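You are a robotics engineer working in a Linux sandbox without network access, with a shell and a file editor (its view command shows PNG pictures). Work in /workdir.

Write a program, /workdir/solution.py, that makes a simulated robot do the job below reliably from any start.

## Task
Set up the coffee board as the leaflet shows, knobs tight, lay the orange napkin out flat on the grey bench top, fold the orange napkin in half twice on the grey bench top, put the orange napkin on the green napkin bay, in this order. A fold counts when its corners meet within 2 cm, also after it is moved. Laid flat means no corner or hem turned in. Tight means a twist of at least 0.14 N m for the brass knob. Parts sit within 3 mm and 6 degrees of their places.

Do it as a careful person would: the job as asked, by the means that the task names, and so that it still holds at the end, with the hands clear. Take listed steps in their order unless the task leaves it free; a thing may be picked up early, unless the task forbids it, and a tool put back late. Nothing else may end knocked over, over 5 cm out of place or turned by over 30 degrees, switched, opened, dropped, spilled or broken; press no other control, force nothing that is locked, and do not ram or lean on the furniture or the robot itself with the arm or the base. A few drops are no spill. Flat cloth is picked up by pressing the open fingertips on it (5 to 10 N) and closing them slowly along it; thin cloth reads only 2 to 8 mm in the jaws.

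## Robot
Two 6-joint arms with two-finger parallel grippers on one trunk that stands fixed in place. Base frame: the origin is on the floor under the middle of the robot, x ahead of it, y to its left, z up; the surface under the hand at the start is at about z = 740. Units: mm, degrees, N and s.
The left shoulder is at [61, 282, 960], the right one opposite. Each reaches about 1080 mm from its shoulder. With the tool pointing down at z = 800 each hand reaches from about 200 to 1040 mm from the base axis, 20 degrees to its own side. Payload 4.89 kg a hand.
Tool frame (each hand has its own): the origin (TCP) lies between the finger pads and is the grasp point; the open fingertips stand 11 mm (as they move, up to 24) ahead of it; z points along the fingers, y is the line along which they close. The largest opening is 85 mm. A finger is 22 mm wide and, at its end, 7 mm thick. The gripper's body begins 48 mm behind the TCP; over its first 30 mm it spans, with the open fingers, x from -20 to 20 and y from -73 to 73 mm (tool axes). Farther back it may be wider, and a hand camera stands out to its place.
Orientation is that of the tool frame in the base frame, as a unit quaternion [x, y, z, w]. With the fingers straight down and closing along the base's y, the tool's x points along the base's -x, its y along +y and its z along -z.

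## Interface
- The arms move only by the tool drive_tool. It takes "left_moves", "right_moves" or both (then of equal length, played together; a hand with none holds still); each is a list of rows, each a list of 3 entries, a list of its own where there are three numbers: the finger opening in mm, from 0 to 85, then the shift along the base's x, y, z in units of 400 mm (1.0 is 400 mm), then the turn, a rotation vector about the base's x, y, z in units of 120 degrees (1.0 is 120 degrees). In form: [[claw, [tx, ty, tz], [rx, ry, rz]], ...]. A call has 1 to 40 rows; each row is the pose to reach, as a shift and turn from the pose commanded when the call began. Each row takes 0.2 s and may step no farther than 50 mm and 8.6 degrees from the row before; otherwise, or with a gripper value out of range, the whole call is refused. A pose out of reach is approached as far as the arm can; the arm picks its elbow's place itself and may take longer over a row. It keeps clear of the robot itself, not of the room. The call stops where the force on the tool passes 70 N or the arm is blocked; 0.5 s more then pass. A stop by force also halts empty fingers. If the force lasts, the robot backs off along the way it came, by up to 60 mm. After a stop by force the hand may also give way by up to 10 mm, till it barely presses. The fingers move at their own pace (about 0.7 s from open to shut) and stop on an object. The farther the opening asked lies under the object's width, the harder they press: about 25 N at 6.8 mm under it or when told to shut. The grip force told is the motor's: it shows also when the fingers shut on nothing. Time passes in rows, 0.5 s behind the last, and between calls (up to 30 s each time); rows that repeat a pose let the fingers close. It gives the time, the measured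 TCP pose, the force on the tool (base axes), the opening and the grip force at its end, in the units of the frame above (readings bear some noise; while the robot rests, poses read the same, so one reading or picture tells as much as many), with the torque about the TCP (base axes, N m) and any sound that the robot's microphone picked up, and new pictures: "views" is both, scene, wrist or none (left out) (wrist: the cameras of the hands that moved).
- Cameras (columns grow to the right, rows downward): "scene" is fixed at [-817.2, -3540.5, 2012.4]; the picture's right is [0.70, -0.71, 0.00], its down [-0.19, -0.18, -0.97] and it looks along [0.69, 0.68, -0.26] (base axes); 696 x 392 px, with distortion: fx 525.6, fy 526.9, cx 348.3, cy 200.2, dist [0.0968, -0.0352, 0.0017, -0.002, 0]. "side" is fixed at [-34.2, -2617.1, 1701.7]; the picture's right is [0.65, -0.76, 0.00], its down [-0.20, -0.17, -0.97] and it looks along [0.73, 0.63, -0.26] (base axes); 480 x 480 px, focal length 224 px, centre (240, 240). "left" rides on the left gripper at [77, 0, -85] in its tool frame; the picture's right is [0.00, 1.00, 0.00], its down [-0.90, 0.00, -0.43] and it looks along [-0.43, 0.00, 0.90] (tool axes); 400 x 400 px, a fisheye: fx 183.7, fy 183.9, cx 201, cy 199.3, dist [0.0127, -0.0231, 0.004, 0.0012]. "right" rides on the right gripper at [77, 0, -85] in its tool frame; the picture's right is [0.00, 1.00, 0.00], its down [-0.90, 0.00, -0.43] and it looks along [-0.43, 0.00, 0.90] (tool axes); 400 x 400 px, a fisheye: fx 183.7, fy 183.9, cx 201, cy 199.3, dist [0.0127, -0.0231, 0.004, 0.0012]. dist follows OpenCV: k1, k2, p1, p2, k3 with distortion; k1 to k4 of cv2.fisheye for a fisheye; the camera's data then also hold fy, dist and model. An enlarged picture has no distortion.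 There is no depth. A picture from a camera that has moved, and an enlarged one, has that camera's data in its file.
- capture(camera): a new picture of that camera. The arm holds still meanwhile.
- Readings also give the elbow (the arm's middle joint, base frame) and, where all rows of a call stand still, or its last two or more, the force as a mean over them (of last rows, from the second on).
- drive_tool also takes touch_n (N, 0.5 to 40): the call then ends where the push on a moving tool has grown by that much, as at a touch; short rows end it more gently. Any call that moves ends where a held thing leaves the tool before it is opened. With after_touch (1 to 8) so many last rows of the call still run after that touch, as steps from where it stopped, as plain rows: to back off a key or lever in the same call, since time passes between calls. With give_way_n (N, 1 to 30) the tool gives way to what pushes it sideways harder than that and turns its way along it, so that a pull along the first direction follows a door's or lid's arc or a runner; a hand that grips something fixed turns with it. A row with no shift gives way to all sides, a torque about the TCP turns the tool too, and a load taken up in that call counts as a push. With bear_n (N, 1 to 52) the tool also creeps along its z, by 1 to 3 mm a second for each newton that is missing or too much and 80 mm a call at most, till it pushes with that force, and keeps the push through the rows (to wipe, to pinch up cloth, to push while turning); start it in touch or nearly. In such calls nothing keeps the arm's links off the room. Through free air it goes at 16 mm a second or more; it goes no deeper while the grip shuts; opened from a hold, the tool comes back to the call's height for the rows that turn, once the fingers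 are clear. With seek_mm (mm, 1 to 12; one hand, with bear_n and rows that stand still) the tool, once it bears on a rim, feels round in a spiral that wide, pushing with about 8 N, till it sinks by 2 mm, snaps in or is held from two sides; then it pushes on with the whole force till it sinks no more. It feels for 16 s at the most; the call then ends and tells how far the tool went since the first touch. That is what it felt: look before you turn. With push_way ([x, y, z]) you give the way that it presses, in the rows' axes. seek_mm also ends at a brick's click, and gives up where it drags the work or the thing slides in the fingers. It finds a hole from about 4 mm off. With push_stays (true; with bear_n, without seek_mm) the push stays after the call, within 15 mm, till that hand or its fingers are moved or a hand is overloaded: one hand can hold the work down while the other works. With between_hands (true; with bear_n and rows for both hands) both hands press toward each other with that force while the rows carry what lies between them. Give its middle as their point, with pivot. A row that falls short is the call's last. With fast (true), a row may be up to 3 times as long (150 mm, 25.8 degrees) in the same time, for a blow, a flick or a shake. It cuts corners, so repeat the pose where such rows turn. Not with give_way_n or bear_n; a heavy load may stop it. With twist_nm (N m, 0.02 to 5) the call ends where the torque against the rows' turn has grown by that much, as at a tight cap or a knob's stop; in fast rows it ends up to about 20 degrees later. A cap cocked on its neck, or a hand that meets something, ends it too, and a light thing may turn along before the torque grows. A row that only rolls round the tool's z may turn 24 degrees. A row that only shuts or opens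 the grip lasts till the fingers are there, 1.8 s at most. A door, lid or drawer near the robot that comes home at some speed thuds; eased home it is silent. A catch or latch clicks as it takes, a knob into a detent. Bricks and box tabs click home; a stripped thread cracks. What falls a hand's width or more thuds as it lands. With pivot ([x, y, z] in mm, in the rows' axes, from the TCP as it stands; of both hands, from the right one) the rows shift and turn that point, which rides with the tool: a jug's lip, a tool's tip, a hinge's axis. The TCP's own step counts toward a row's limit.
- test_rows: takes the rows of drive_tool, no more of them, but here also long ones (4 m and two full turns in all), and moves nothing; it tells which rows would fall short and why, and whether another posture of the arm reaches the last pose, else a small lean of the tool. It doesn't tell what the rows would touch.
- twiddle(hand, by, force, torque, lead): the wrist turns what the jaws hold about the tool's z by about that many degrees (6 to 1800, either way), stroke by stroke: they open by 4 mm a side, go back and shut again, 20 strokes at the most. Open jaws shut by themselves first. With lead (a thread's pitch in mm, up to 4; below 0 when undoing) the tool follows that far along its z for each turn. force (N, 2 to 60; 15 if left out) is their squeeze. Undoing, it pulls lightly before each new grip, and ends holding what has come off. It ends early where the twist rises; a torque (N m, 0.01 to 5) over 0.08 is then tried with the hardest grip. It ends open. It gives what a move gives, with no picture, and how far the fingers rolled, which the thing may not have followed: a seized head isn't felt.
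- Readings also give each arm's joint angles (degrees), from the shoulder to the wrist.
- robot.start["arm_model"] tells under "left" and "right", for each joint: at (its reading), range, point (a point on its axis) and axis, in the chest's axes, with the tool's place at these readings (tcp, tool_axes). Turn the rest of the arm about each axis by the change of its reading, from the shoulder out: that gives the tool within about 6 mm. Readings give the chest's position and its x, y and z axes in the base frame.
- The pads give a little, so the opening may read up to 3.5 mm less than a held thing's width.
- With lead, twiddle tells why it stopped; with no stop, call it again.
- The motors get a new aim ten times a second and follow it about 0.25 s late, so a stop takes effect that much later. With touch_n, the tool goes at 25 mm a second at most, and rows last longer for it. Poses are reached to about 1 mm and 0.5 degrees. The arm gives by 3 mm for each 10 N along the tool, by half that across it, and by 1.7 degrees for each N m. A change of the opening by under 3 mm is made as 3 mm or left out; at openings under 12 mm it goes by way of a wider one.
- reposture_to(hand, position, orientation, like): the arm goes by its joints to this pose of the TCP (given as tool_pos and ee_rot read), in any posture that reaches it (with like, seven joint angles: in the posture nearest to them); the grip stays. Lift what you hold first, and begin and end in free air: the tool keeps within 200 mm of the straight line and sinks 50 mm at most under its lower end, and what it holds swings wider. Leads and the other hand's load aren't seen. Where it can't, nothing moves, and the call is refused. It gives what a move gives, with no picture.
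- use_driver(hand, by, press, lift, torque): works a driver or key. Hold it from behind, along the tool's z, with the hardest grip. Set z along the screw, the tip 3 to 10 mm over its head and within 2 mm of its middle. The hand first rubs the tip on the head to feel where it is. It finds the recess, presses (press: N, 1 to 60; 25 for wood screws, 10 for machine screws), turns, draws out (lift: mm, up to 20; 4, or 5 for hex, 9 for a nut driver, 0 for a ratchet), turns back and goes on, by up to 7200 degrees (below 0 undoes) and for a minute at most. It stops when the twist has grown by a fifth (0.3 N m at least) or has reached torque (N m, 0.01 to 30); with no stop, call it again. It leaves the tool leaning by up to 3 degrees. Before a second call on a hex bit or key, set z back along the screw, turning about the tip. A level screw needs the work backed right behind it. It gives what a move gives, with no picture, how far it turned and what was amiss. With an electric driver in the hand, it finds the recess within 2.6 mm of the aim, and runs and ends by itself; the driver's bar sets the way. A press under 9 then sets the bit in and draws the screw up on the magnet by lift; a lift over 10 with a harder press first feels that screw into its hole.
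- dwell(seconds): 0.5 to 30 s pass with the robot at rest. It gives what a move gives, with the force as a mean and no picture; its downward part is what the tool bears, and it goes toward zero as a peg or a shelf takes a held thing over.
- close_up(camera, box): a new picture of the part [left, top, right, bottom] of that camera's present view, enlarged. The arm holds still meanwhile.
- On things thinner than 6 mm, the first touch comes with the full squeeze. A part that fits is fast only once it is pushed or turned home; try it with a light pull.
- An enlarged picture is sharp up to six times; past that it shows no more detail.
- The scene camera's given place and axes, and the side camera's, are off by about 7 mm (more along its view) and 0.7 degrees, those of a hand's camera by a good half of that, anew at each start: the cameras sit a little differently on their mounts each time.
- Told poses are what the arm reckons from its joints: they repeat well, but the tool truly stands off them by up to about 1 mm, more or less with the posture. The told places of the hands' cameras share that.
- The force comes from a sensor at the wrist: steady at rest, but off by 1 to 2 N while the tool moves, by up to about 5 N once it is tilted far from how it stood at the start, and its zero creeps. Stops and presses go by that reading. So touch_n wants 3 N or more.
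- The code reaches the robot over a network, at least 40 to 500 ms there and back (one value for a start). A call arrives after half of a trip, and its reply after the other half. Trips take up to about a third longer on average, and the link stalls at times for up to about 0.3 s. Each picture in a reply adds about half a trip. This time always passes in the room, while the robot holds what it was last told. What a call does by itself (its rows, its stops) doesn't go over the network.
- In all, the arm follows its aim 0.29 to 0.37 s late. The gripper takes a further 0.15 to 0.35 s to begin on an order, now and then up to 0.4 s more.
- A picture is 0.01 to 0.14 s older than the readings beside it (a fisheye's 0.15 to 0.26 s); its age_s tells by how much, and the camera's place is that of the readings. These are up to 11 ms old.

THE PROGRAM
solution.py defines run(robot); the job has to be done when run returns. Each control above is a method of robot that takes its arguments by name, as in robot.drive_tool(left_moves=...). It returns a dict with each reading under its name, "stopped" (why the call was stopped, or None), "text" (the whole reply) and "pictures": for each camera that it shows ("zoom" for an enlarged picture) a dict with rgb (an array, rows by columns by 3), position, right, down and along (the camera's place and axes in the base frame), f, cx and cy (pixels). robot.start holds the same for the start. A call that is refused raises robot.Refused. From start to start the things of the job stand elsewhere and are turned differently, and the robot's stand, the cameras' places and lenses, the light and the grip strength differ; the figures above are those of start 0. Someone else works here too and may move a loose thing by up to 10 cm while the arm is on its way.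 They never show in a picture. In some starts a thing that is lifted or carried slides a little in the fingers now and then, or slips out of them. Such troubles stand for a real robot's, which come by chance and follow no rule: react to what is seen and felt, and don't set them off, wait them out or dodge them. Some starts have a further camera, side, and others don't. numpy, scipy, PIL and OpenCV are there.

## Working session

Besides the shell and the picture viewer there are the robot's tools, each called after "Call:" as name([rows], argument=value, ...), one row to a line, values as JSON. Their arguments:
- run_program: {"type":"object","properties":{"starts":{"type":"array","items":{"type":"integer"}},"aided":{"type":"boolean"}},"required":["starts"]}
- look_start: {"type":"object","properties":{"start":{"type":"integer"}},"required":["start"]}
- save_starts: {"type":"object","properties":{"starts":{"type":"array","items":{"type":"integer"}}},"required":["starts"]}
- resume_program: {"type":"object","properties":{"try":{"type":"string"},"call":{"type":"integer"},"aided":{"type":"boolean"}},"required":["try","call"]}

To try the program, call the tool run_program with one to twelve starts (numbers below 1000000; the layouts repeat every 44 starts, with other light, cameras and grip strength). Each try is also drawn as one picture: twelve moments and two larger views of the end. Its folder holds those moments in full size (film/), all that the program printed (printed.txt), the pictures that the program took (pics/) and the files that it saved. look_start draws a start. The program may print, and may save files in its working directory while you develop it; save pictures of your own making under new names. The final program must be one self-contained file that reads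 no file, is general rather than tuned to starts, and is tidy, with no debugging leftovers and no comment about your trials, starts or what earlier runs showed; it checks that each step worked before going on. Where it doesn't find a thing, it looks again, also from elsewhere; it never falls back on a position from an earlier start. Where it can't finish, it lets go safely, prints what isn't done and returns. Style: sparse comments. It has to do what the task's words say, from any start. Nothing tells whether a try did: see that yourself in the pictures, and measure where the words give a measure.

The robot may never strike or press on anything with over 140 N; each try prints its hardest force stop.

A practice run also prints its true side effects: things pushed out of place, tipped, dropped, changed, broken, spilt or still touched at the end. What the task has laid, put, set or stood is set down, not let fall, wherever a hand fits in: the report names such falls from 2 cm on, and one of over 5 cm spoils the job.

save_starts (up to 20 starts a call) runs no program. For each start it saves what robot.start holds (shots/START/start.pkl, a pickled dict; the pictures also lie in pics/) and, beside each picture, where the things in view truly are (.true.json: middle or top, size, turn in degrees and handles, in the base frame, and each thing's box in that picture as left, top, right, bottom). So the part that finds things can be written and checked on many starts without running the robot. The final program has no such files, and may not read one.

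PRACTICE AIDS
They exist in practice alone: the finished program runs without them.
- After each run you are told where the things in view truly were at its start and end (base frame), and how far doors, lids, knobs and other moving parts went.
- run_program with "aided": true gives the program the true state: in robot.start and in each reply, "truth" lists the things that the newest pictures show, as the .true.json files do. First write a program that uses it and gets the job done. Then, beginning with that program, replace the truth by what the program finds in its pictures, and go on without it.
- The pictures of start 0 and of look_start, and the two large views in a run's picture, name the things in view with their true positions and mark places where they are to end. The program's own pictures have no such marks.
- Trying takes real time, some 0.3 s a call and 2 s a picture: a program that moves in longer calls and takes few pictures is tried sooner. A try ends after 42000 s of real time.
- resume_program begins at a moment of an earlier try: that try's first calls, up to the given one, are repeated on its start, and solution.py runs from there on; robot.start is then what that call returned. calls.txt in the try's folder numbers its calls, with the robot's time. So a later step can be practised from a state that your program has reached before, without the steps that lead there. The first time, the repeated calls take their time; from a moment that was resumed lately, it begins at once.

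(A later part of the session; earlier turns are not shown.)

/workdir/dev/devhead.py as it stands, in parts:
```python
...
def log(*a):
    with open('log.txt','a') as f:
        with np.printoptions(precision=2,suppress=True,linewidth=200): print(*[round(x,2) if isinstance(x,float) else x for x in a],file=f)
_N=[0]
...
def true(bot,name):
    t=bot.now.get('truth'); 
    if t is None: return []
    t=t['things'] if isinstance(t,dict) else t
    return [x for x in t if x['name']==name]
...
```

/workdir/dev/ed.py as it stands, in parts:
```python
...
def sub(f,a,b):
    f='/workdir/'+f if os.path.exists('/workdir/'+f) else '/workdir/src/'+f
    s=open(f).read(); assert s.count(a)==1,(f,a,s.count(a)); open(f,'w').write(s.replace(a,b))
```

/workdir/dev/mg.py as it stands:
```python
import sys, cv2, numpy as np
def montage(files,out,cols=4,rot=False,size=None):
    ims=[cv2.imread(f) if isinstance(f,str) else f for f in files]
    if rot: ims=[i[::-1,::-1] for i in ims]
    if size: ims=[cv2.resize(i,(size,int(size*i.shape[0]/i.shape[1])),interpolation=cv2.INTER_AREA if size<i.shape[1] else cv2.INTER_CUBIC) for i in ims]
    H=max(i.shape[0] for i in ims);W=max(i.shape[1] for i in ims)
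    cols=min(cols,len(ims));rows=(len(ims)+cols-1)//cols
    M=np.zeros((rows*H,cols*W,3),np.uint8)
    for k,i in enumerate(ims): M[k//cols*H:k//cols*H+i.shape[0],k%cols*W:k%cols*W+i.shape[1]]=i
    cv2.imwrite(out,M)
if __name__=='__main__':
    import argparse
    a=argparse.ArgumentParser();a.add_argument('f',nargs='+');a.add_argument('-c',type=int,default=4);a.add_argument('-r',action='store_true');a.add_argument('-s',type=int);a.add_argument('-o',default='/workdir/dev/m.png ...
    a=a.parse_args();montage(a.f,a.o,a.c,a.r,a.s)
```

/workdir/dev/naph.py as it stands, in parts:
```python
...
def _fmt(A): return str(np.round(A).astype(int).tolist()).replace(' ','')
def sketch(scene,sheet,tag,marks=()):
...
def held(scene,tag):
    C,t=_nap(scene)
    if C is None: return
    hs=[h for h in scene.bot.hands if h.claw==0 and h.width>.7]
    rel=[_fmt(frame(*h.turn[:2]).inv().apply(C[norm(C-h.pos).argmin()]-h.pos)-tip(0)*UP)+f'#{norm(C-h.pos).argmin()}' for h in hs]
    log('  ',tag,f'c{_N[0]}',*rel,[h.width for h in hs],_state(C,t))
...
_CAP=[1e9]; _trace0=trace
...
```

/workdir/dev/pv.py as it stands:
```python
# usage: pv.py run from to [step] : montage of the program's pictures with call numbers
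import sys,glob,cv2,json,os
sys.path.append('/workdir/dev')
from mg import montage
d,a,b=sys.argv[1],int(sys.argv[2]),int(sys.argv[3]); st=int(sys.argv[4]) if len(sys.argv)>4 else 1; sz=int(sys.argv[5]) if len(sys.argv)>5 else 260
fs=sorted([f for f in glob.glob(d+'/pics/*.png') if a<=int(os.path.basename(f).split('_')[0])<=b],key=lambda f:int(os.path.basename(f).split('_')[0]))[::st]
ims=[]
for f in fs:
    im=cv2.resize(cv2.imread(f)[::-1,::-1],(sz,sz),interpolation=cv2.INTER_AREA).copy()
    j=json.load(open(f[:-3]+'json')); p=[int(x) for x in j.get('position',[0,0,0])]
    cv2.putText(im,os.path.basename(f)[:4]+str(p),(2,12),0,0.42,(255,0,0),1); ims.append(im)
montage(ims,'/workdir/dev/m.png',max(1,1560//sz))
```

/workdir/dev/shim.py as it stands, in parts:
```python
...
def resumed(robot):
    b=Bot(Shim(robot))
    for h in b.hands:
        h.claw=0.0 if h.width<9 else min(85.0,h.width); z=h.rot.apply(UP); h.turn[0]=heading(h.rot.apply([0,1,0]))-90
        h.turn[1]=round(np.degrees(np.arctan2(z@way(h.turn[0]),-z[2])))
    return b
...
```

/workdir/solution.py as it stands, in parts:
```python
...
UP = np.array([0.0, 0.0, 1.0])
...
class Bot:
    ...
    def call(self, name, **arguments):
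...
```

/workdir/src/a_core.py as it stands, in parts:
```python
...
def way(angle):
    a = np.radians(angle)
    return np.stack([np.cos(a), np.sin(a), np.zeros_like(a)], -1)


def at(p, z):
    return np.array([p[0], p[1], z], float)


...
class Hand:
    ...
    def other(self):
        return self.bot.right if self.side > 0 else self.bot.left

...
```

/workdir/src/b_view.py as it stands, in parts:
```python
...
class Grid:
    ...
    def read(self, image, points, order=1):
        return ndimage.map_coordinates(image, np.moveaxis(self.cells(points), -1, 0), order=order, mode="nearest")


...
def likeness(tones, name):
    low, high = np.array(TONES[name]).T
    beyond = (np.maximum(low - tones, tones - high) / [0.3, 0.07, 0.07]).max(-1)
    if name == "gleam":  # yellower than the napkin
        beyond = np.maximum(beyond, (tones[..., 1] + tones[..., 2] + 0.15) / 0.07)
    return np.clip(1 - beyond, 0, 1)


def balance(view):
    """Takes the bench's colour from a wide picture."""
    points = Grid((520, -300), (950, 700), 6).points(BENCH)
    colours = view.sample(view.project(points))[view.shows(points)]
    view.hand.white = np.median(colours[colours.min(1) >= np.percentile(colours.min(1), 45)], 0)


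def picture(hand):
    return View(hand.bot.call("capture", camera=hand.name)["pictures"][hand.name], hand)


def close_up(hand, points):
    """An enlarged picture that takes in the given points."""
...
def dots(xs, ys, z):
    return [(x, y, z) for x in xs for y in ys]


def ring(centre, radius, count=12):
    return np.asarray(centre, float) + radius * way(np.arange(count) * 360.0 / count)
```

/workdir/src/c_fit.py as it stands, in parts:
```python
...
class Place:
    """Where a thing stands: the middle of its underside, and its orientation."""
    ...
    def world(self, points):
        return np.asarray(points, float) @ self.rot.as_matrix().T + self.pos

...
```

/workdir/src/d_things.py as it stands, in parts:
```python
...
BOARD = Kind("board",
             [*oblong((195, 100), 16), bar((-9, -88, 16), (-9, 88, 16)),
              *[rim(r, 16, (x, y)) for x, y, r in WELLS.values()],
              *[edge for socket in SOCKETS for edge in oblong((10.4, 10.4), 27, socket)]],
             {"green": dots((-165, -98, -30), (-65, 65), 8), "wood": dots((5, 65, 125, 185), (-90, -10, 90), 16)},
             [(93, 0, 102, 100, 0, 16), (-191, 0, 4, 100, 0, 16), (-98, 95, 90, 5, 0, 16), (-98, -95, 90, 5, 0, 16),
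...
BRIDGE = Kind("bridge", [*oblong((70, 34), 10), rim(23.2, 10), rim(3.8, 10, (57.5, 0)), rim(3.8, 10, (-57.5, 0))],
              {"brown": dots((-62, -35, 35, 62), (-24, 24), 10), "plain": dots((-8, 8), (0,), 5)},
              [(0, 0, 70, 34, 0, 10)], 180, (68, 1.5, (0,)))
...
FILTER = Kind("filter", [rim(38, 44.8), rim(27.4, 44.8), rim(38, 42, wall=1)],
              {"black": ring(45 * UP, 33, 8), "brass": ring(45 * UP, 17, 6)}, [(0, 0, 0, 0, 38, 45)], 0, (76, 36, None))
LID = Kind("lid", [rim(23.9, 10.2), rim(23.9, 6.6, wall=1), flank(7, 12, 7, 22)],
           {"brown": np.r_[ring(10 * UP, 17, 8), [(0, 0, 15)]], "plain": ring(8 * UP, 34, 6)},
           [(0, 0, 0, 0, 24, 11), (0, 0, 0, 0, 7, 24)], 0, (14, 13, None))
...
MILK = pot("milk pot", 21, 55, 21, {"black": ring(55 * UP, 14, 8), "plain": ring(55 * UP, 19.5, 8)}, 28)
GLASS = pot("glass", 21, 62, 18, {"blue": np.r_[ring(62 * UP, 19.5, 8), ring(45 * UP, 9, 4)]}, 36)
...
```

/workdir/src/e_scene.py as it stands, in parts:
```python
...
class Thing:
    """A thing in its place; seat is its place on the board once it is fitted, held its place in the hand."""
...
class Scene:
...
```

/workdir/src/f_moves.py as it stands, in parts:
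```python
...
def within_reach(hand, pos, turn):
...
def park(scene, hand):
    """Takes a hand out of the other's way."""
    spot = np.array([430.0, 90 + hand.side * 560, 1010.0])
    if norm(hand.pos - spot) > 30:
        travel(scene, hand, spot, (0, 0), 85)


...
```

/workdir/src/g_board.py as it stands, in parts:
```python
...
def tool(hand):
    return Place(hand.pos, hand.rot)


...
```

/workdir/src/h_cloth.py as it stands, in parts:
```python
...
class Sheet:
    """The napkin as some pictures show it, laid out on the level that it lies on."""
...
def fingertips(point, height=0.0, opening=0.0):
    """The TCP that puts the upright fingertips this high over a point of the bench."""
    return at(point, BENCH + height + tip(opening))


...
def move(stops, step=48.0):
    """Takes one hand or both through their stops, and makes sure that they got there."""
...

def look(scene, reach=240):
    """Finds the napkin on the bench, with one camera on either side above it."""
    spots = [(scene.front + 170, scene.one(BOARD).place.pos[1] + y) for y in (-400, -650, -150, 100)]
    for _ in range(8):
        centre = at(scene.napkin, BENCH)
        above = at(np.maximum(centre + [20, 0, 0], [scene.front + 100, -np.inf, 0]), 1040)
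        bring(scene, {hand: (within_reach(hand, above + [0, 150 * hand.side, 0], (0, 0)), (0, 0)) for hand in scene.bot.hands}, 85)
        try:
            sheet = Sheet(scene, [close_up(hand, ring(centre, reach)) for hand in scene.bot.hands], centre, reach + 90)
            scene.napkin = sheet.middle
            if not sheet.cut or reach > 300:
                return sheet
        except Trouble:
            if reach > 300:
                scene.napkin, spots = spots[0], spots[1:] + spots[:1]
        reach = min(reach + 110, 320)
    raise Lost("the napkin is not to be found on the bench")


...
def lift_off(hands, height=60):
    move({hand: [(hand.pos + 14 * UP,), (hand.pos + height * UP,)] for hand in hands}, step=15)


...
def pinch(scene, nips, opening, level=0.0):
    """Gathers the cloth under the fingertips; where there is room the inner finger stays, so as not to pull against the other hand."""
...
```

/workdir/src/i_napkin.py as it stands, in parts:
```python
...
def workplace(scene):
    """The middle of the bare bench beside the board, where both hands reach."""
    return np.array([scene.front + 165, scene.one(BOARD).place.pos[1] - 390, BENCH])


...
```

View /workdir/dev/m.png

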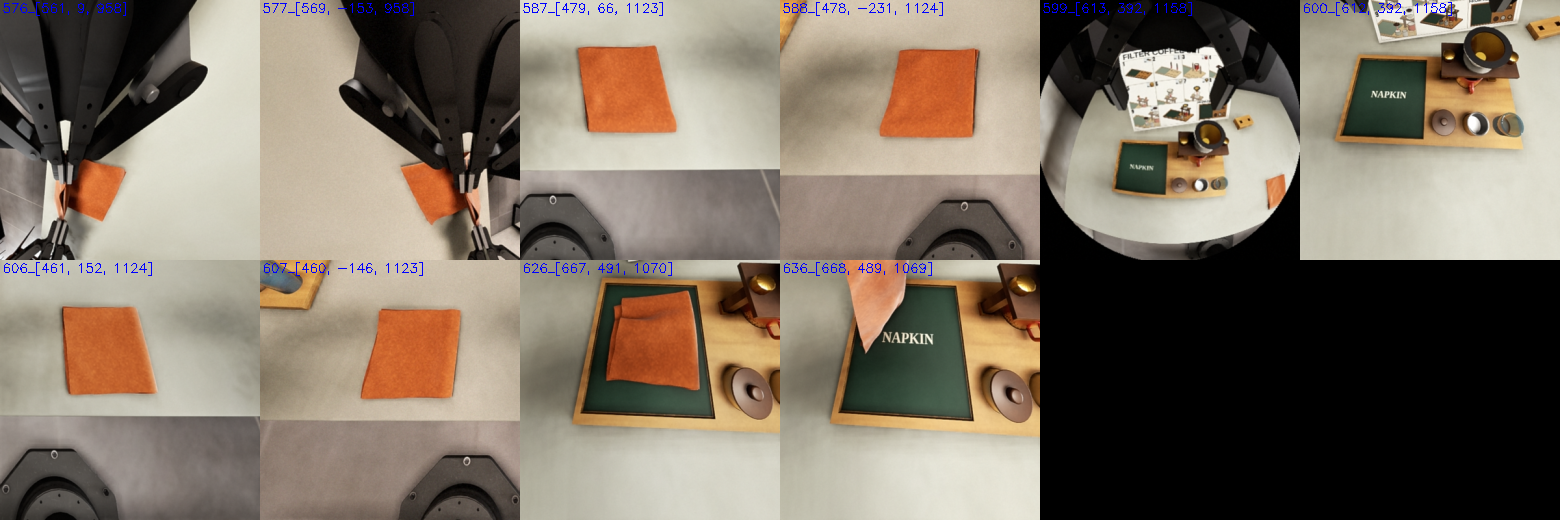

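```bash
cd /workdir && cat dev/shim.py dev/mk.sh dev/devhead.py; cat dev/n2.py | head -30; ls dev/*.py | tr '\n' ' '
```

```text
ARM={'left': {'at': [11.33, 13.51, 0.0, 89.94, 103.45, 90.0, 11.36], 'range': [[-170.0, 170.0], [-95.0, 112.0], [0.0, 0.0], [2.0, 164.0], [-66.0, 273.0], [-170.0, 170.0], [-175.0, 175.0]], 'point': [[60.0, 420.0, 0.0], [32.9, 284.7, 0.0], [32.9, 284.7, 0.0], [155.9, 393.6, 413.2], [529.8, 318.7, 322.1], [504.8, 194.2, 322.1], [602.9, 174.6, 222.1]], 'axis': [[0.0, 0.0, -1.0], [0.1965, 0.9805, 0.0], [0.0, 0.0, 0.0], [0.1965, 0.9805, 0.0], [-0.1965, -0.9805, 0.0], [0.9805, -0.1965, 0.0001], [-0.0001, 0.0001, 1.0]], 'slides': [False, False, False, False, False, False, False], 'tcp': [602.9, 174.5, 80.1], 'tool_axes': [[-1.0, -0.0005, -0.0001], [-0.0005, 1.0, -0.0001], [0.0001, -0.0001, -1.0]]}, 'right': {'at': [-1.73, 16.61, 0.0, 86.59, 103.27, 89.95, -1.7], 'range': [[-170.0, 170.0], [-95.0, 112.0], [0.0, 0.0], [2.0, 164.0], [-66.0, 273.0], [-170.0, 170.0], [-175.0, 175.0]], 'point': [[60.0, -420.0, 0.0], [64.2, -282.1, 0.0], [64.2, -282.1, 0.0], [181.7, -416.7, 407.3], [563.1, -428.2, 317.7], [567.0, -301.2, 317.7], [667.1, -304.2, 217.9]], 'axis': [[0.0, 0.0, 1.0], [0.0301, 0.9995, 0.0], [0.0, 0.0, 0.0], [0.0301, 0.9995, 0.0], [-0.0301, -0.9995, 0.0], [-0.9995, 0.0301, -0.0013], [0.0013, 0.0008, -1.0]], 'slides': [False, False, False, False, False, False, False], 'tcp': [667.2, -304.1, 75.8], 'tool_axes': [[-1.0, 0.0005, -0.0013], [0.0005, 1.0, 0.0008], [0.0013, 0.0008, -1.0]]}}
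class Shim:
    def __init__(s,robot):
        s.r=robot; st=dict(robot.start); pics={}
        for n in ('left','right'):
            rep=robot.capture(camera=n); st.update(rep); pics[n]=rep['pictures'][n]
        st['pictures']=pics; st.setdefault('arm_model',ARM); s.start=st
    def __getattr__(s,k): return getattr(s.r,k)
def resumed(robot):
    b=Bot(Shim(robot))
    for h in b.hands:
        h.claw=0.0 if h.width<9 else min(85.0,h.width); z=h.rot.apply(UP); h.turn[0]=heading(h.rot.apply([0,1,0]))-90
        h.turn[1]=round(np.degrees(np.arctan2(z@way(h.turn[0]),-z[2])))
    return b
def restore(robot,state):
    b=resumed(robot); sc=Scene(b); K={k.name:k for k in COUNTS}
    sc.things=[Thing(K[n],Place(p,y)) for n,p,y in state['things']]; sc.fronts=state['fronts']
    for h,(m,w) in zip(b.hands,state['hands']): h.mount=np.array(m); h.white=np.array(w)
    return b,sc
#!/bin/bash
# usage: mk.sh experiment.py  -> solution.py = src + dev helpers + experiment
cd /workdir; cat src/*.py dev/devhead.py "$@" > solution.py; python3 -c "import ast;ast.parse(open('/workdir/solution.py').read())"; date
# ---- dev only
import time as _time, pickle as _pickle
_T0=[None]
def log(*a):
    with open('log.txt','a') as f:
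        with np.printoptions(precision=2,suppress=True,linewidth=200): print(*[round(x,2) if isinstance(x,float) else x for x in a],file=f)
_N=[0]
def why():
    import sys; return sys.exc_info()[1]
def trace(bot,name,args,reply):
    _N[0]+=1
    if _T0[0] is None: _T0[0]=_time.time()
    hs=[h for h in bot.hands if h.name+'_moves' in args or args.get('hand')==h.name or args.get('camera')==h.name]
    o={k:v for k,v in args.items() if not k.endswith('_moves')}
    extra=[l for l in reply['text'].split('\n') if not l.startswith(('time','left_','right_','chest','left joints','right joints'))]
    with open('trace.txt','a') as f:
        print(_N[0],f"t={bot.now['time']} rt={_time.time()-_T0[0]:.0f}",name,o,*[f"{h.name} {h.pos.tolist()} w={h.width} F={h.force.tolist()}" for h in hs if name!='close_up'],'STOP:'+str(reply['stopped']) if reply.get('stopped') else '',extra if name!='close_up' else '',file=f)
def true(bot,name):
    t=bot.now.get('truth'); 
    if t is None: return []
    t=t['things'] if isinstance(t,dict) else t
    return [x for x in t if x['name']==name]
# ---- end dev
_K=[0]
def keep(tag,v,extra=None):
    _K[0]+=1
    with open(f'v{_K[0]:03d}_{tag}.pkl','wb') as f:
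        _pickle.dump(dict(tag=tag,hand=v.hand.name,data=dict(v.data),tool=(v.tool[0],v.tool[1].as_quat(),v.tool[2]),extra=extra,mount=v.hand.mount,white=v.hand.white,call=_N[0]),f)
_NM={'coffee board':'board','coffee dripper':'dripper','mesh filter':'filter','enamel mug':'mug','sugar pot':'sugar pot','milk pot':'milk pot','small water glass':'glass','sugar pot lid':'lid','stand bridge':'bridge','stand post':'post','brass knob':'knob','post holder':'post holder','leaflet':'leaflet'}
def versus(bot,name,place):
    t=bot.now.get('truth')
    if t is None: return ''
    t=t['things'] if isinstance(t,dict) else t
    c=[x for x in t if _NM.get(x['name'])==name and 'centre' in x]
    if not c: return 'no truth'
    x=min(c,key=lambda x:norm(np.array(x['centre'])-place.pos)); p=at(x['centre'],x['foot_top_z'][0])
    if name=='mug': p=p-10.5*way(x['yaw']-90)
    return f"[err {np.round(place.pos-p,1).tolist()} yaw {wrap(place.yaw-x['yaw'],90 if name=='post' else 180):.1f} truetilt {x['tilt']}]"
import traceback
def est(sh):
    E=sh.corners(); log('   est',_fmt(norm((E-np.roll(E,-1,0))[:,:2])),'diag',_fmt(norm(E[:2]-E[2:])),'chamfer',_fmt(sh.chamfers())); return E
def run(robot):
    b,sc=restore(robot,STATES['055_start10']); sc.napkin=np.array([697,-3,740.]); _CAP[0]=b.now['time']+400
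    try:
        def see(tag):
            sh=look_on_bench(sc); sketch(sc,sh,tag); return sh,est(sh)
        sh,E=see('look')
        slide(sc,sh,sh.middle,workplace(sc),-sh.place.yaw); sh,E=see('slid')
        for k in range(4):
            wipe_hem(sc,sh); sh,E=see('wiped')
            log('turned?',stretch(sc,sh,E,True)); sh,E=see('turned')
        stretch(sc,sh,E); sh,E=see('pulled')
    except Exception as e: log('TROUBLE',traceback.format_exc())
dev/c1.py dev/c10.py dev/c11.py dev/c12.py dev/c13.py dev/c14.py dev/c2.py dev/c3.py dev/c4.py dev/c5.py dev/c6.py dev/c7.py dev/c8.py dev/c9.py dev/cam.py dev/cl.py dev/col.py dev/cx.py dev/d1.py dev/d2.py dev/d3.py dev/dab_old.py dev/devhead.py dev/ed.py dev/f1.py dev/f2.py dev/f3.py dev/f4.py dev/f5.py dev/ff.py dev/final.py dev/fs.py dev/full.py dev/g1.py dev/g2.py dev/ha.py dev/ha2.py dev/k1.py dev/k10.py dev/k2.py dev/k3.py dev/k4.py dev/k5.py dev/k6.py dev/k7.py dev/k8.py dev/k9.py dev/l1.py dev/l2.py dev/lay.py dev/leaf.py dev/lib.py dev/mb.py dev/mg.py dev/mkstates.py dev/mont.py dev/mp.py dev/n1.py dev/n2.py dev/naph.py dev/naps.py dev/ns.py dev/old_cloth.py dev/ov.py dev/p1.py dev/pf.py dev/pf2.py dev/pf3.py dev/pf4.py dev/pv.py dev/q1.py dev/reach.py dev/s1.py dev/shim.py dev/st.py dev/states.py dev/states2.py dev/t1.py dev/t2.py dev/t20.py dev/t21.py dev/t22.py dev/t3.py dev/t30.py dev/t31.py dev/t32.py dev/t33.py dev/t34.py dev/t35.py dev/t4.py dev/t5.py dev/td.py dev/tl.py dev/u1.py dev/u2.py dev/u3.py dev/u4.py dev/u5.py dev/u6.py dev/u7.py dev/u8.py dev/x0.py dev/x1.py dev/xb.py 
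```

```bash
cd /workdir && cp solution.py /tmp/solution066.py && mkdir -p /tmp/src066 && cp src/* /tmp/src066/ && cat > dev/sn1.py <<'E'
import traceback
def run(robot):
    b=resumed(robot); h=b.left
    def note(tag):
        r=b.call('capture',camera='left'); t=true(b,'orange napkin')
        log(tag,_N[0],h.pos,h.width,h.force,_fmt(t[0]['own_corners']) if t else None, t[0]['top_z'] if t else None)
    try:
        h.claw=16; note('start')
        move({h:[(None,None,85),(None,),(None,),(None,),(None,)]}); note('opened')
        move({h:[(h.pos+60*UP,),(None,),(None,)]}); note('up60')
        move({h:[(h.pos+80*UP,),(None,),(None,)]}); note('up140')
        move({h:[(None,None,0)]+[(None,)]*6}); note('shut')
        move({h:[(None,None,85)]+[(None,)]*6}); note('opened')
        b.call('drive_tool',left_moves=[[85,[0,0,z/400],[0,0,0]] for z in (80,0,80,0,80,0,0)],fast=True); note('shaken')
    except Exception as e: log('TROUBLE',traceback.format_exc())
E
sed -i 's/< LINE)/< 0.02)/' src/h_cloth.py; dev/mk.sh dev/naph.py dev/shim.py dev/sn1.py
```

```text
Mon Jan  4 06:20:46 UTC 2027
```

Call:
resume_program(try="066_start119", call=582, aided=true)

```text
start 119: the program ran to its end; ended at 1448 s after 15 calls; force stops 0; side effects: cof napkin is still touched; picture: runs/067_start119/film.png
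truly, at the start (base frame, mm): coffee board middle [695.0, 392.0, 753.0], turned -92.0 degrees; stand bridge middle [764.0, 85.0, 745.0], turned -80.0 degrees; coffee dripper middle [500.0, 316.0, 771.0], turned -9.0 degrees; stand post middle [881.0, 72.0, 811.0], turned -75.0 degrees; stand post middle [896.0, 18.0, 811.0], turned -75.0 degrees; mesh filter middle [520.0, 425.0, 762.0], turned -90.0 degrees; enamel mug middle [486.0, 519.0, 770.0], turned -96.0 degrees; sugar pot middle [451.0, 639.0, 760.0], turned 113.0 degrees; milk pot middle [467.0, 220.0, 767.0], turned -78.0 degrees; small water glass middle [541.0, 123.0, 771.0], turned -169.0 degrees; sugar pot lid middle [575.0, 737.0, 752.0], turned -42.0 degrees; brass knob middle [757.0, -144.0, 748.0], turned -88.0 degrees; brass knob middle [969.0, 18.0, 748.0], turned 94.0 degrees; orange napkin middle [611.0, -23.0, 753.0], its own corners [[698.0, 76.0, 741.0], [699.0, 11.0, 741.0], [503.0, -94.0, 741.0], [579.0, -13.0, 762.0]], 31% lying open; grey bench top top [780.0, 200.0, 740.0], turned -90.0 degrees; green napkin bay top [698.0, 490.0, 748.0], turned -92.0 degrees
truly, at the end (base frame, mm): coffee board middle [695.0, 393.0, 753.0], turned -92.0 degrees; stand bridge middle [739.0, 299.0, 863.0], turned 88.0 degrees; coffee dripper middle [739.0, 299.0, 887.0], turned -56.0 degrees; stand post middle [742.0, 356.0, 813.0], turned -3.0 degrees; stand post middle [738.0, 241.0, 813.0], turned -94.0 degrees; mesh filter middle [739.0, 297.0, 898.0], turned -137.0 degrees; enamel mug middle [729.0, 299.0, 778.0], turned -93.0 degrees; sugar pot middle [636.0, 364.0, 768.0], turned 66.0 degrees; milk pot middle [633.0, 299.0, 775.0], turned -35.0 degrees; small water glass middle [631.0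, 237.0, 779.0], turned -85.0 degrees; sugar pot lid middle [636.0, 364.0, 793.0], turned -118.0 degrees; brass knob middle [742.0, 356.0, 876.0], turned -89.0 degrees; brass knob middle [738.0, 241.0, 876.0], turned 143.0 degrees; orange napkin middle [653.0, 586.0, 805.0], its own corners [[610.0, 545.0, 757.0], [613.0, 570.0, 754.0], [606.0, 566.0, 757.0], [642.0, 579.0, 941.0]], 20% lying open; grey bench top top [780.0, 200.0, 740.0], turned -90.0 degrees; green napkin bay top [698.0, 491.0, 748.0], turned -92.0 degrees
```

```bash
cd /workdir; cat runs/067_start119/log.txt; python3 dev/pv.py runs/067_start119 0 9999 1 390; grep -v capture runs/067_start119/trace.txt | cut -c1-250
```

```text
start 1 [659.3 538.8 825. ] 16.3 [ 0.7 -0.2  0.2] [[626,555,749],[619,552,753],[619,550,753],[665,556,785]] 807.0
opened 3 [659.3 538.8 825. ] 84.8 [0.7 0.1 0.2] [[624,555,749],[617,552,753],[616,551,753],[643,581,799]] 820.0
up60 5 [659.4 538.6 885.1] 84.8 [ 0.7 -0.8  0.4] [[623,556,749],[615,553,752],[611,554,753],[644,580,859]] 880.0
up140 7 [659.4 538.6 965.4] 84.8 [ 0.4 -0.6 -0.1] [[624,562,749],[616,560,750],[611,552,753],[642,576,940]] 960.0
shut 9 [659.4 538.6 965.3] 1.5 [ 0.6 -0.3  0.1] [[624,562,749],[616,560,752],[611,551,753],[669,547,929]] 947.0
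opened 11 [659.3 538.6 965. ] 85.2 [ 1.  -0.5  0.5] [[624,562,749],[616,560,751],[611,551,752],[642,579,942]] 962.0
shaken 13 [659.8 538.6 965.8] 85.2 [ 0.1 -0.2  0.3] [[610,545,757],[613,570,754],[606,566,757],[642,579,941]] 962.0
2 t=1437.3 rt=14 drive_tool {} left [659.3, 538.8, 825.0] w=84.8 F=[0.7, 0.1, 0.2]  []
4 t=1439.1 rt=27 drive_tool {} left [659.4, 538.6, 885.1] w=84.8 F=[0.7, -0.8, 0.4]  []
6 t=1440.9 rt=40 drive_tool {} left [659.4, 538.6, 965.4] w=84.8 F=[0.4, -0.6, -0.1]  []
8 t=1443.3 rt=54 drive_tool {} left [659.4, 538.6, 965.3] w=1.5 F=[0.6, -0.3, 0.1]  []
10 t=1445.7 rt=67 drive_tool {} left [659.3, 538.6, 965.0] w=85.2 F=[1.0, -0.5, 0.5]  []
12 t=1448.2 rt=81 drive_tool {'fast': True} left [659.8, 538.6, 965.8] w=85.2 F=[0.1, -0.2, 0.3]  []
```

View /workdir/dev/m.png

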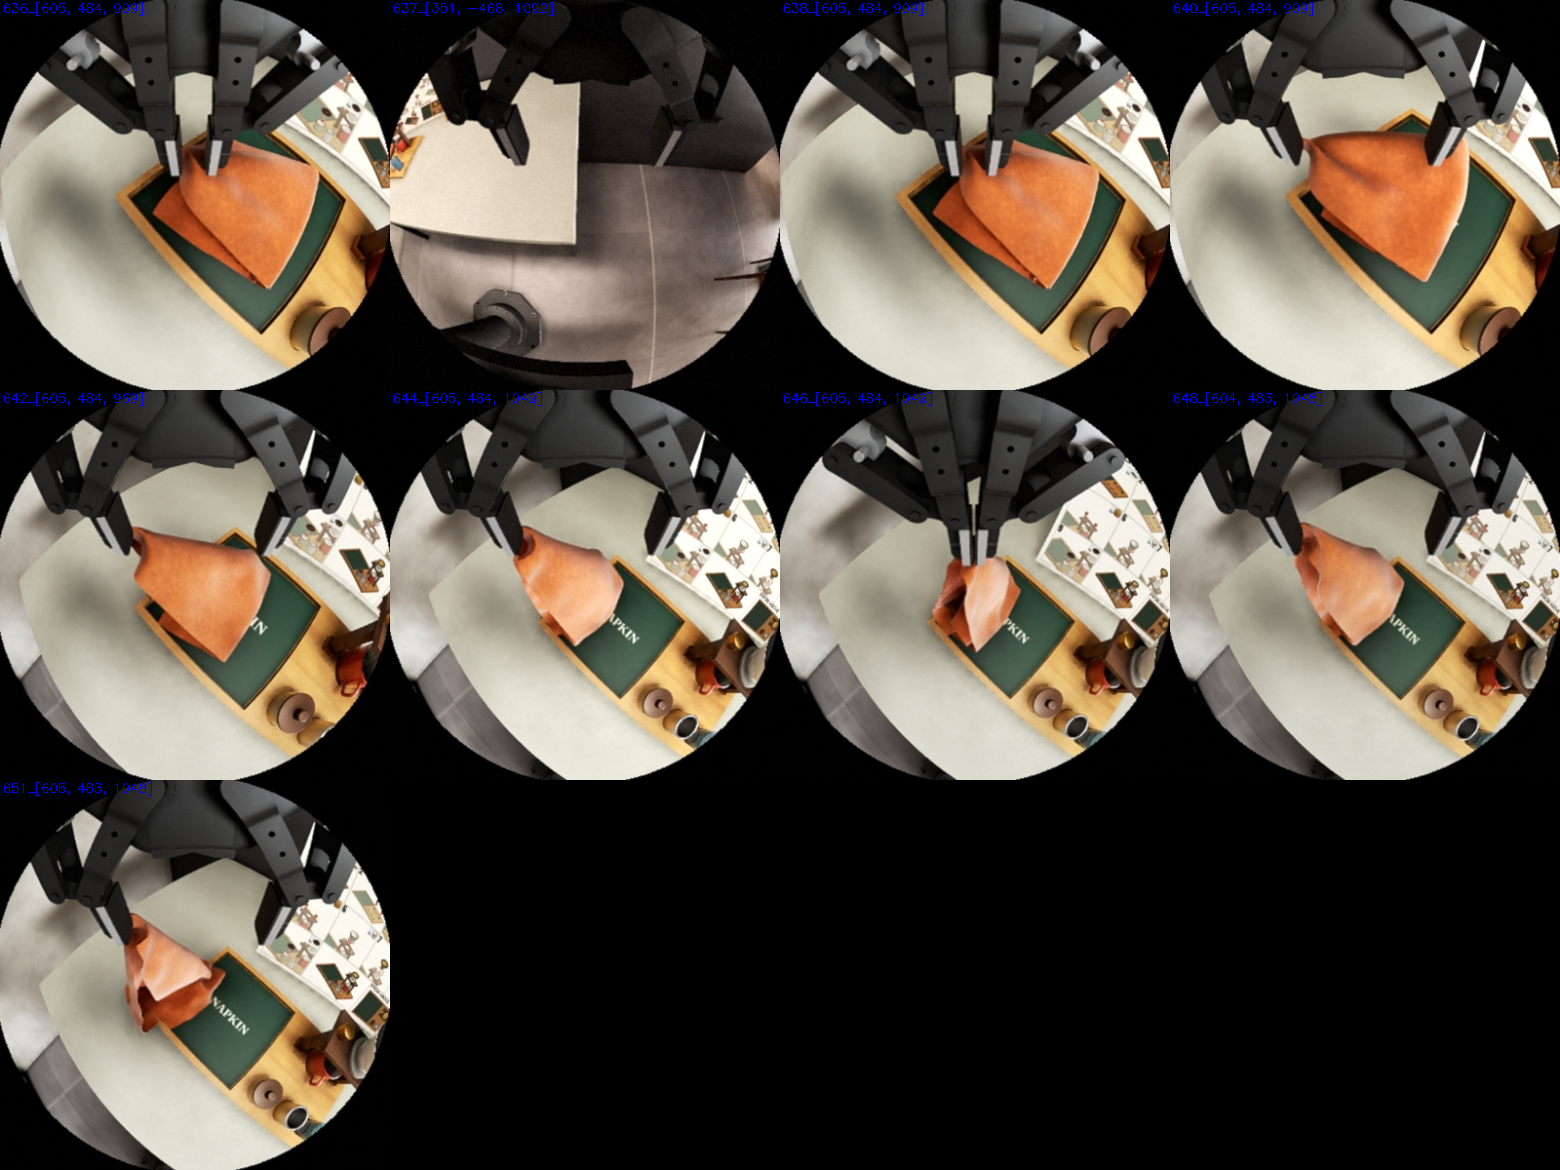

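```bash
cd /workdir && grep -n -A7 "^def bring" /tmp/src062/h_cloth.py | head -10; grep -n -B3 -A6 "point + 8 \* unit" /tmp/src062/i_napkin.py; grep -n -A6 "^def park" /tmp/src062/f_moves.py; grep -h -A2 "pinch 56" runs/06[2-4]*/log.txt | cut -c1-160 | head -30; cat dev/ed.py
```

```text
136:def bring(scene, poses, opening):
137-    """Brings one hand or both to poses (position, turn); a hand with none makes way."""
138-    for hand in poses if len(poses) == 1 else ():
139-        if abs(hand.other.pos[1] - poses[hand][0][1]) < 400 or abs(hand.other.pos[1] - hand.pos[1]) < 250:
140-            park(scene, hand.other)
141-    move({hand: way_to(scene, hand, pos, turn, opening) for hand, (pos, turn) in poses.items()})
142-
143-
74-    pinch(scene, nips, 40)
75-    for hand in [hand for hand in bot.hands if not has_cloth(hand)]:
76-        point, yaw = nips[hand]
77:        point = point + 8 * unit(sheet.middle - point)
78-        if hands_apart({hand: (fingertips(point), (yaw, 0)), hand.other: (hand.other.pos, hand.other.turn)}, 28) > 0:
79-            pinch(scene, {hand: (point, yaw)}, 56)
80-    check_cloth(bot.hands)
81-    held(scene, 'pinched')  #dev
82-    middle, left_y = (bot.left.pos + bot.right.pos) / 2, workplace(scene)[1] + 100
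83-    apart = norm((bot.left.pos - bot.right.pos)[:2])
36:def park(scene, hand):
37-    """Takes a hand out of the other's way."""
38-    spot = np.array([430.0, 90 + hand.side * 560, 1010.0])
39-    if norm(hand.pos - spot) > 30:
40-        travel(scene, hand, spot, (0, 0), 85)
41-
42-
  pinch 56 0.0 [('left', 2.3, np.float64(0.4))]
 trouble the napkin slipped out of the fingers
s3 t1245 c463 look sh 0.40 size [156,340] yaw -27 at [607,-1] sq [4,106] | open 0.42 sides [204,204,195,211] diag 347 10 z [1,1,12,3]
--
  pinch 56 0.0 [('left', 4.4, np.float64(0.3))]
s19 t1421 c515 look sh 0.29 size [189,159] yaw -18 at [653,23] sq [118,126] | open 0.31 sides [121,13,3,116] diag 117 15 z [5,15,3,1]
  hem [(2.6, [764, 68], [583, -38]), (2.9, [764, 68], [558, 35])]
--
  pinch 56 0.0 [('left', 4.8, np.float64(0.4))]
s22 t1469 c587 look sh 0.21 size [144,117] yaw -12 at [693,47] sq [98,104] | open 0.21 SPREAD 15 xy 7 [[3,0,1],[1,-2,1],[-4,2,1],[0,0,15]][641,116] top 30
  hem [(6.3, [640, 114], [749, -16]), (6.4, [761, 91], [613, 6])]
--
  pinch 56 0.0 [('right', 0.0, np.float64(0.6))]
 trouble the napkin slipped out of the fingers
s35 t1727 c672 look sh 0.56 size [228,251] yaw -3 at [630,16] sq [172,161] | open 0.56 sides [205,255,188,128] diag 187 323 z [1,16,3,1]
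--
  pinch 56 0.0 [('right', 2.5, np.float64(0.0))]
 trouble the napkin slipped out of the fingers
s15 t1202 c482 look sh 0.43 size [159,274] yaw 30 at [698,-29] sq [75,150] | open 0.43 sides [98,121,117,100] diag 216 27 z [4,1,1,1]
import os
def sub(f,a,b):
    f='/workdir/'+f if os.path.exists('/workdir/'+f) else '/workdir/src/'+f
    s=open(f).read(); assert s.count(a)==1,(f,a,s.count(a)); open(f,'w').write(s.replace(a,b))
```

```bash
cd /workdir && grep -l "pinch 56 0.0 \[('left', 4" runs/0[56]*/log.txt; for f in $(grep -l "pinch 56 0.0 \[('left', 4" runs/06*/log.txt); do echo $f; sed -n "/pinch 56 0.0 \[('left', 4/,\$p" $f | grep -E "^s[0-9]|pinch |FLAT|trouble|CAP" | sed -E 's/np.float64//g; s/yaw.*\| //' | cut -c1-140 | head -40; done
```

```text
runs/062_start78/log.txt
runs/062_start87/log.txt
runs/062_start78/log.txt
  pinch 56 0.0 [('left', 4.4, (0.3))]
s19 t1421 c515 look sh 0.29 size [189,159] open 0.31 sides [121,13,3,116] diag 117 15 z [5,15,3,1]
 trouble a move was stopped: stopped in row 3 (right hand): the held thing left the tool; the commanded pose is now the measured one
s21 t1465 c529 look sh 0.26 size [119,248] open 0.28 PAIRS [-13,-50,11]=53 [10,-31,5]=33 top 38
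  pinch 40 0.12 [('left', 3.2, (0.4)), ('right', 2.0, (0.7))]
s23 t1506 c541 look sh 0.42 size [129,264] open 0.43 PAIRS [22,8,15]=28 [-10,2,0]=10 top 30
  pinch 40 0.5 [('left', 2.0, (-0.2)), ('right', 2.8, (0.9))]
s25 t1538 c553 look sh 0.46 size [164,263] open 0.47 sides [246,126,235,12] diag 243 235 z [3,12,1,1]
  pinch 40 0.5 [('left', 2.4, (-0.1)), ('right', 3.2, (1.0))]
s27 t1569 c565 look sh 0.46 size [158,268] open 0.47 sides [248,119,241,19] diag 260 232 z [2,14,1,4]
  pinch 40 0.5 [('left', 2.0, (0.5)), ('right', 2.4, (0.1))]
s29 t1602 c577 look sh 0.47 size [155,299] open 0.49 sides [245,111,240,58] diag 292 209 z [3,9,1,4]
  pinch 40 0.5 [('left', 2.0, (0.2)), ('right', 2.4, (0.7))]
s31 t1633 c589 look sh 0.92 size [269,265] open 0.91 sides [264,249,224,273] diag 362 351 z [1,6,1,1]
s32 t1647 c596 look sh 0.92 size [269,274] open 0.91 sides [268,266,215,269] diag 346 373 z [1,4,1,1]
s33 t1660 c603 look sh 0.91 size [269,272] open 0.89 sides [264,263,219,269] diag 346 371 z [1,4,1,1]
s34 t1680 c611 look sh 0.93 size [270,275] open 0.92 sides [267,263,242,271] diag 368 369 z [1,4,1,1]
s35 t1694 c618 look sh 0.93 size [269,274] open 0.92 sides [266,264,243,270] diag 368 370 z [1,4,1,1]
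s36 t1711 c625 look sh 0.97 size [273,272] open 0.95 sides [270,267,260,272] diag 386 371 z [1,4,1,12]
s37 t1740 c637 look sh 0.98 size [273,272] open 0.99 sides [270,271,259,274] diag 383 377 z [1,4,1,13]
s38 t1758 c644 look sh 0.99 size [276,274] open 0.98 sides [271,271,267,277] diag 381 387 z [1,3,1,8]
FLAT 1758.3
s39 t1761 c647 folds 0 sh 1.00 size [276,275] open 0.98 sides [271,271,267,277] diag 381 387 z [1,3,1,8]
s40 t1783 c655 lined sh 0.99 size [273,279] open 0.98 sides [271,271,267,275] diag 380 386 z [1,3,1,8]
 trouble a move was stopped: stopped in row 4 (left hand): the held thing left the tool; the commanded pose is now the measured one
s41 t1827 c675 folds 0 sh 1.00 size [276,273] open 0.99 sides [270,272,265,276] diag 381 385 z [1,3,1,8]
 trouble a move was stopped: stopped in row 16 (right hand): the held thing left the tool; the commanded pose is now the measured one
s42 t1887 c694 folds 0 sh 0.45 size [161,351] open 0.47 sides [233,183,232,191] diag 338 57 z [17,2,1,1]
s43 t1890 c697 look sh 0.45 size [161,352] open 0.47 sides [233,183,232,191] diag 338 57 z [17,2,1,1]
  pinch 40 0.5 [('left', 2.4, (-0.5)), ('right', 3.2, (0.6))]
s45 t1938 c717 look sh 0.51 size [174,360] open 0.52 sides [249,192,228,211] diag 354 46 z [7,4,7,1]
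s47 t1959 c725 look sh 0.51 size [174,358] open 0.52 sides [250,189,226,213] diag 352 46 z [8,3,8,1]
  pinch 40 0.19 [('left', 2.0, (-2.6)), ('right', 2.8, (3.4))]
s49 t1996 c737 look sh 0.47 size [164,332] open 0.47 sides [218,137,191,203] diag 328 57 z [1,0,3,1]
  pinch 40 0.5 [('left', 2.0, (-0.3)), ('right', 2.0, (0.9))]
s51 t2029 c749 look sh 0.46 size [171,328] open 0.47 sides [222,186,231,190] diag 333 49 z [1,1,6,1]
  pinch 40 0.44 [('left', 2.8, (-0.2)), ('right', 2.4, (1.4))]
s53 t2061 c761 look sh 0.44 size [170,314] open 0.45 sides [235,161,192,206] diag 319 38 z [1,1,4,1]
  pinch 40 0.5 [('left', 2.0, (-0.2)), ('right', 1.6, (1.1))]
s55 t2094 c773 look sh 0.50 size [227,262] open 0.5 sides [245,139,246,194] diag 333 109 z [2,1,22,1]
runs/062_start87/log.txt
  pinch 56 0.0 [('left', 4.8, (0.4))]
s22 t1469 c587 look sh 0.21 size [144,117] open 0.21 SPREAD 15 xy 7 [[3,0,1],[1,-2,1],[-4,2,1],[0,0,15]][641,116] top 30
s24 t1487 c595 look sh 0.23 size [128,139] open 0.24 SPREAD 16 xy 16 [[4,-7,1],[2,0,1],[-3,7,1],[-3,1,10]][591,60] top 23
  pinch 40 0.0 [('right', 4.1, (-0.3))]
s26 t1533 c613 look sh 0.21 size [136,129] open 0.22 SPREAD 55 xy 53 [[-16,-2,1],[-14,-4,1],[-6,-3,1],[36,9,16]][774,-102] top 31
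s28 t1554 c621 look sh 0.24 size [135,138] open 0.25 SPREAD 24 xy 17 [[-4,6,1],[2,6,0],[0,-10,1],[2,-2,22]][572,-114] top 22
  pinch 40 0.0 [('left', 0.0, (0.4))]
s30 t1582 c633 look sh 0.23 size [135,138] open 0.25 SPREAD 28 xy 20 [[-6,8,1],[-1,6,0],[-2,-8,1],[10,-4,21]][566,-114] top 21
  pinch 40 0.0 [('left', 3.2, (0.7))]
s32 t1619 c648 look sh 0.25 size [150,153] open 0.26 SPREAD 57 xy 57 [[25,-16,1],[13,0,1],[-28,6,1],[-9,10,9]][608,-34] top 34
  pinch 40 0.19 [('left', 10.0, (0.5)), ('right', 6.5, (0.1))]
s34 t1659 c660 look sh 0.30 size [164,179] open 0.3 sides [38,65,75,147] diag 101 122 z [1,1,4,30]
  pinch 40 0.19 [('left', 2.4, (0.8)), ('right', 2.0, (-0.5))]
s36 t1720 c680 look sh 0.42 size [193,287] open 0.43 sides [212,106,116,233] diag 193 221 z [3,2,1,11]
  pinch 40 0.5 [('left', 2.0, (0.6)), ('right', 2.0, (-0.9))]
s38 t1753 c692 look sh 0.75 size [269,266] open 0.74 sides [252,258,145,238] diag 351 254 z [7,16,1,45]
  pinch 40 0.5 [('left', 2.0, (0.7)), ('right', 2.0, (-0.1))]
s40 t1784 c704 look sh 0.88 size [270,268] open 0.87 sides [226,257,269,255] diag 357 354 z [8,16,1,1]
s41 t1796 c711 look sh 0.94 size [274,273] open 0.93 sides [246,261,272,259] diag 386 346 z [4,18,1,1]
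s42 t1809 c718 look sh 0.95 size [272,271] open 0.94 sides [251,259,271,269] diag 383 358 z [4,17,1,1]
s43 t1826 c725 look sh 0.96 size [273,275] open 0.95 sides [254,260,271,269] diag 389 355 z [5,18,1,1]
s44 t1853 c737 look sh 0.98 size [274,271] open 0.98 sides [259,264,273,266] diag 386 364 z [5,16,1,1]
s45 t1870 c744 look sh 0.96 size [276,275] open 0.93 sides [260,261,268,265] diag 372 374 z [4,13,1,1]
s46 t1898 c756 look sh 0.98 size [276,275] open 0.97 sides [261,264,272,265] diag 378 373 z [4,13,1,1]
s47 t1915 c763 look sh 0.98 size [273,275] open 0.98 sides [263,263,270,271] diag 388 366 z [2,12,1,1]
s48 t1942 c775 look sh 1.00 size [274,274] open 1.0 sides [264,263,272,272] diag 387 371 z [1,12,1,1]
s49 t1959 c782 look sh 0.99 size [275,277] open 0.98 sides [261,262,274,272] diag 380 376 z [2,12,1,1]
s50 t1986 c794 look sh 0.99 size [275,275] open 0.99 sides [263,262,273,273] diag 383 374 z [2,12,1,1]
s51 t2003 c801 look sh 0.99 size [273,275] open 0.98 sides [261,266,273,273] diag 389 369 z [3,12,1,1]
s52 t2031 c813 look sh 1.00 size [275,274] open 1.0 sides [261,265,276,269] diag 386 371 z [2,12,1,1]
s53 t2048 c820 look sh 0.97 size [282,272] open 0.95 sides [261,262,270,269] diag 375 376 z [3,11,1,1]
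s54 t2075 c832 look sh 0.99 size [276,275] open 0.99 sides [263,264,274,268] diag 381 375 z [1,11,1,1]
  pinch 40 0.5 [('left', 2.4, (0.7)), ('right', 2.4, (0.0))]
s56 t2105 c844 look sh 0.97 size [271,274] open 0.95 sides [256,264,252,242] diag 383 332 z [4,13,1,4]
s57 t2118 c851 look sh 0.66 size [229,269] open 0.66 sides [223,247,204,207] diag 299 322 z [3,12,1,6]
  pinch 40 0.5 [('left', 2.4, (0.2)), ('right', 2.0, (1.0))]
s59 t2149 c863 look sh 0.95 size [274,270] open 0.94 sides [242,259,273,272] diag 379 359 z [2,14,1,1]
s60 t2162 c870 look sh 0.90 size [265,283] open 0.89 sides [246,256,265,260] diag 358 368 z [2,14,1,1]
s61 t2180 c878 look sh 0.92 size [270,277] open 0.9 sides [245,254,274,267] diag 362 372 z [2,13,1,1]
s62 t2197 c885 look sh 0.96 size [272,274] open 0.94 sides [250,264,272,274] diag 388 360 z [2,14,1,1]
```

```bash
cd /workdir && python3 - <<'E'
exec(open('dev/ed.py').read())
sub('h_cloth.py','''    """Brings one hand or both to poses (position, turn); a hand with none makes way."""
    for hand in poses if len(poses) == 1 else ():
''','''    """Brings one hand or both to poses (position, turn); an idle hand makes way."""
    for hand in [hand for hand in poses if hand.other not in poses and hand.other.claw > 0]:
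''')
sub('h_cloth.py','''        try:
            sheet = Sheet(scene, [close_up(hand, ring(centre, reach))''','''        snagged = list(filter(clings, scene.bot.hands))
        if snagged:
            unsnag(scene, snagged[0])
            continue
        try:
            sheet = Sheet(scene, [close_up(hand, ring(centre, reach))''')
sub('h_cloth.py','''def look(scene, reach=240):''','''def clings(hand):
    """Whether cloth hangs from the open fingers: it then shows under a fingertip whichever way the hand faces."""
    def shows():
        under = np.array([dots((-10, 0, 10), side * np.array([30, 42, 54]), z) for side in (1, -1) for z in (30, 45, 60)])
        tones = picture(hand).tones(tool(hand).world(under.reshape(2, -1, 3)))
        share = ((likeness(tones, "orange") > 0.9) & (tones[..., 1] + tones[..., 2] > -0.15)).mean(1).max()
        share > 0 and log('   clings', hand.name, share)  #dev
        return share > 0.3

    if not shows():
        return False
    move({hand: [(None, (-70 * hand.side, 0)), (None,), (None,)]})
    still = shows()
    move({hand: [(None, (0, 0)), (None,), (None,)]})
    return still


def unsnag(scene, hand):
    """Trails the clinging napkin on the bench, and pulls away from it while the other hand holds it."""
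    spot, outward = workplace(scene), np.array([0, hand.side, 0])
    park(scene, hand.other)
    move({hand: [(within_reach(hand, fingertips(spot + by * outward, height), (0, 0)), (-90 * hand.side, 0), 0)
                 for by, height in ((-170, 380), (-170, 250), (90, 25))]}, step=30)
    held(scene, 'trailed')  #dev
    pinch(scene, {hand.other: (spot - 55 * outward, 90 * hand.side)}, 56)
    move({hand: [(hand.pos + 170 * outward + 60 * UP, None, 30)]}, step=10)
    held(scene, 'pulled')  #dev
    move({hand.other: [(None, None, 40)] + [(None,)] * 4})
    lift_off(scene.bot.hands)
    scene.napkin = spot - 55 * outward


def look(scene, reach=240):''')
E
cat > dev/sn2.py <<'E'
import traceback
def run(robot):
    b=resumed(robot); h=b.left; sc=Scene(b); sc.fronts=[421.]
    B=Place((695,393,740),-92); sc.things=[Thing(BOARD,B),Thing(FILTER,B*Place((92.5,48,136))),Thing(BRIDGE,B*Place((92.5,48,118))),Thing(GLASS,B*Place((158,-58,8))),Thing(MILK,B*Place((96,-58,8))),Thing(LID,B*Place((32,-58,42)))]
    sc.napkin=workplace(sc); _CAP[0]=b.now['time']+120
    try:
        h.claw=16; move({h:[(at(h.pos,1000),(0,0),85),(None,),(None,)]}); balance(picture(h)); b.right.white=h.white
        sh=look(sc); sketch(sc,sh,'look')
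    except Exception as e: log('TROUBLE',traceback.format_exc())
E
dev/mk.sh dev/naph.py dev/shim.py dev/sn2.py
```

```text
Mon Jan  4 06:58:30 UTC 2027
```

Call:
resume_program(try="066_start119", call=582, aided=true)

```text
start 119: the program ran to its end; ended at 1480 s after 17 calls; force stops 0; side effects: cof napkin is still touched; picture: runs/068_start119/film.png
truly, at the start (base frame, mm): coffee board middle [695.0, 392.0, 753.0], turned -92.0 degrees; stand bridge middle [764.0, 85.0, 745.0], turned -80.0 degrees; coffee dripper middle [500.0, 316.0, 771.0], turned -9.0 degrees; stand post middle [881.0, 72.0, 811.0], turned -75.0 degrees; stand post middle [896.0, 18.0, 811.0], turned -75.0 degrees; mesh filter middle [520.0, 425.0, 762.0], turned -90.0 degrees; enamel mug middle [486.0, 519.0, 770.0], turned -96.0 degrees; sugar pot middle [451.0, 639.0, 760.0], turned 113.0 degrees; milk pot middle [467.0, 220.0, 767.0], turned -78.0 degrees; small water glass middle [541.0, 123.0, 771.0], turned -169.0 degrees; sugar pot lid middle [575.0, 737.0, 752.0], turned -42.0 degrees; brass knob middle [757.0, -144.0, 748.0], turned -88.0 degrees; brass knob middle [969.0, 18.0, 748.0], turned 94.0 degrees; orange napkin middle [611.0, -23.0, 753.0], its own corners [[698.0, 76.0, 741.0], [699.0, 11.0, 741.0], [503.0, -94.0, 741.0], [579.0, -13.0, 762.0]], 31% lying open; grey bench top top [780.0, 200.0, 740.0], turned -90.0 degrees; green napkin bay top [698.0, 490.0, 748.0], turned -92.0 degrees
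truly, at the end (base frame, mm): coffee board middle [695.0, 393.0, 753.0], turned -92.0 degrees; stand bridge middle [739.0, 299.0, 863.0], turned 88.0 degrees; coffee dripper middle [739.0, 299.0, 887.0], turned -56.0 degrees; stand post middle [742.0, 356.0, 813.0], turned -3.0 degrees; stand post middle [738.0, 241.0, 813.0], turned -94.0 degrees; mesh filter middle [739.0, 297.0, 898.0], turned -137.0 degrees; enamel mug middle [729.0, 299.0, 778.0], turned -93.0 degrees; sugar pot middle [636.0, 364.0, 768.0], turned 66.0 degrees; milk pot middle [633.0, 299.0, 775.0], turned -35.0 degrees; small water glass middle [631.0, 237.0, 779.0], turned -85.0 degrees; sugar pot lid middle [636.0, 364.0, 793.0], turned -119.0 degrees; brass knob middle [742.0, 356.0, 876.0], turned -89.0 degrees; brass knob middle [738.0, 241.0, 876.0], turned 143.0 degrees; orange napkin middle [580.0, 44.0, 770.0], its own corners [[623.0, 64.0, 741.0], [511.0, -96.0, 758.0], [587.0, -11.0, 765.0], [608.0, 240.0, 802.0]], 27% lying open; grey bench top top [780.0, 200.0, 740.0], turned -90.0 degrees; green napkin bay top [698.0, 491.0, 748.0], turned -92.0 degrees
```

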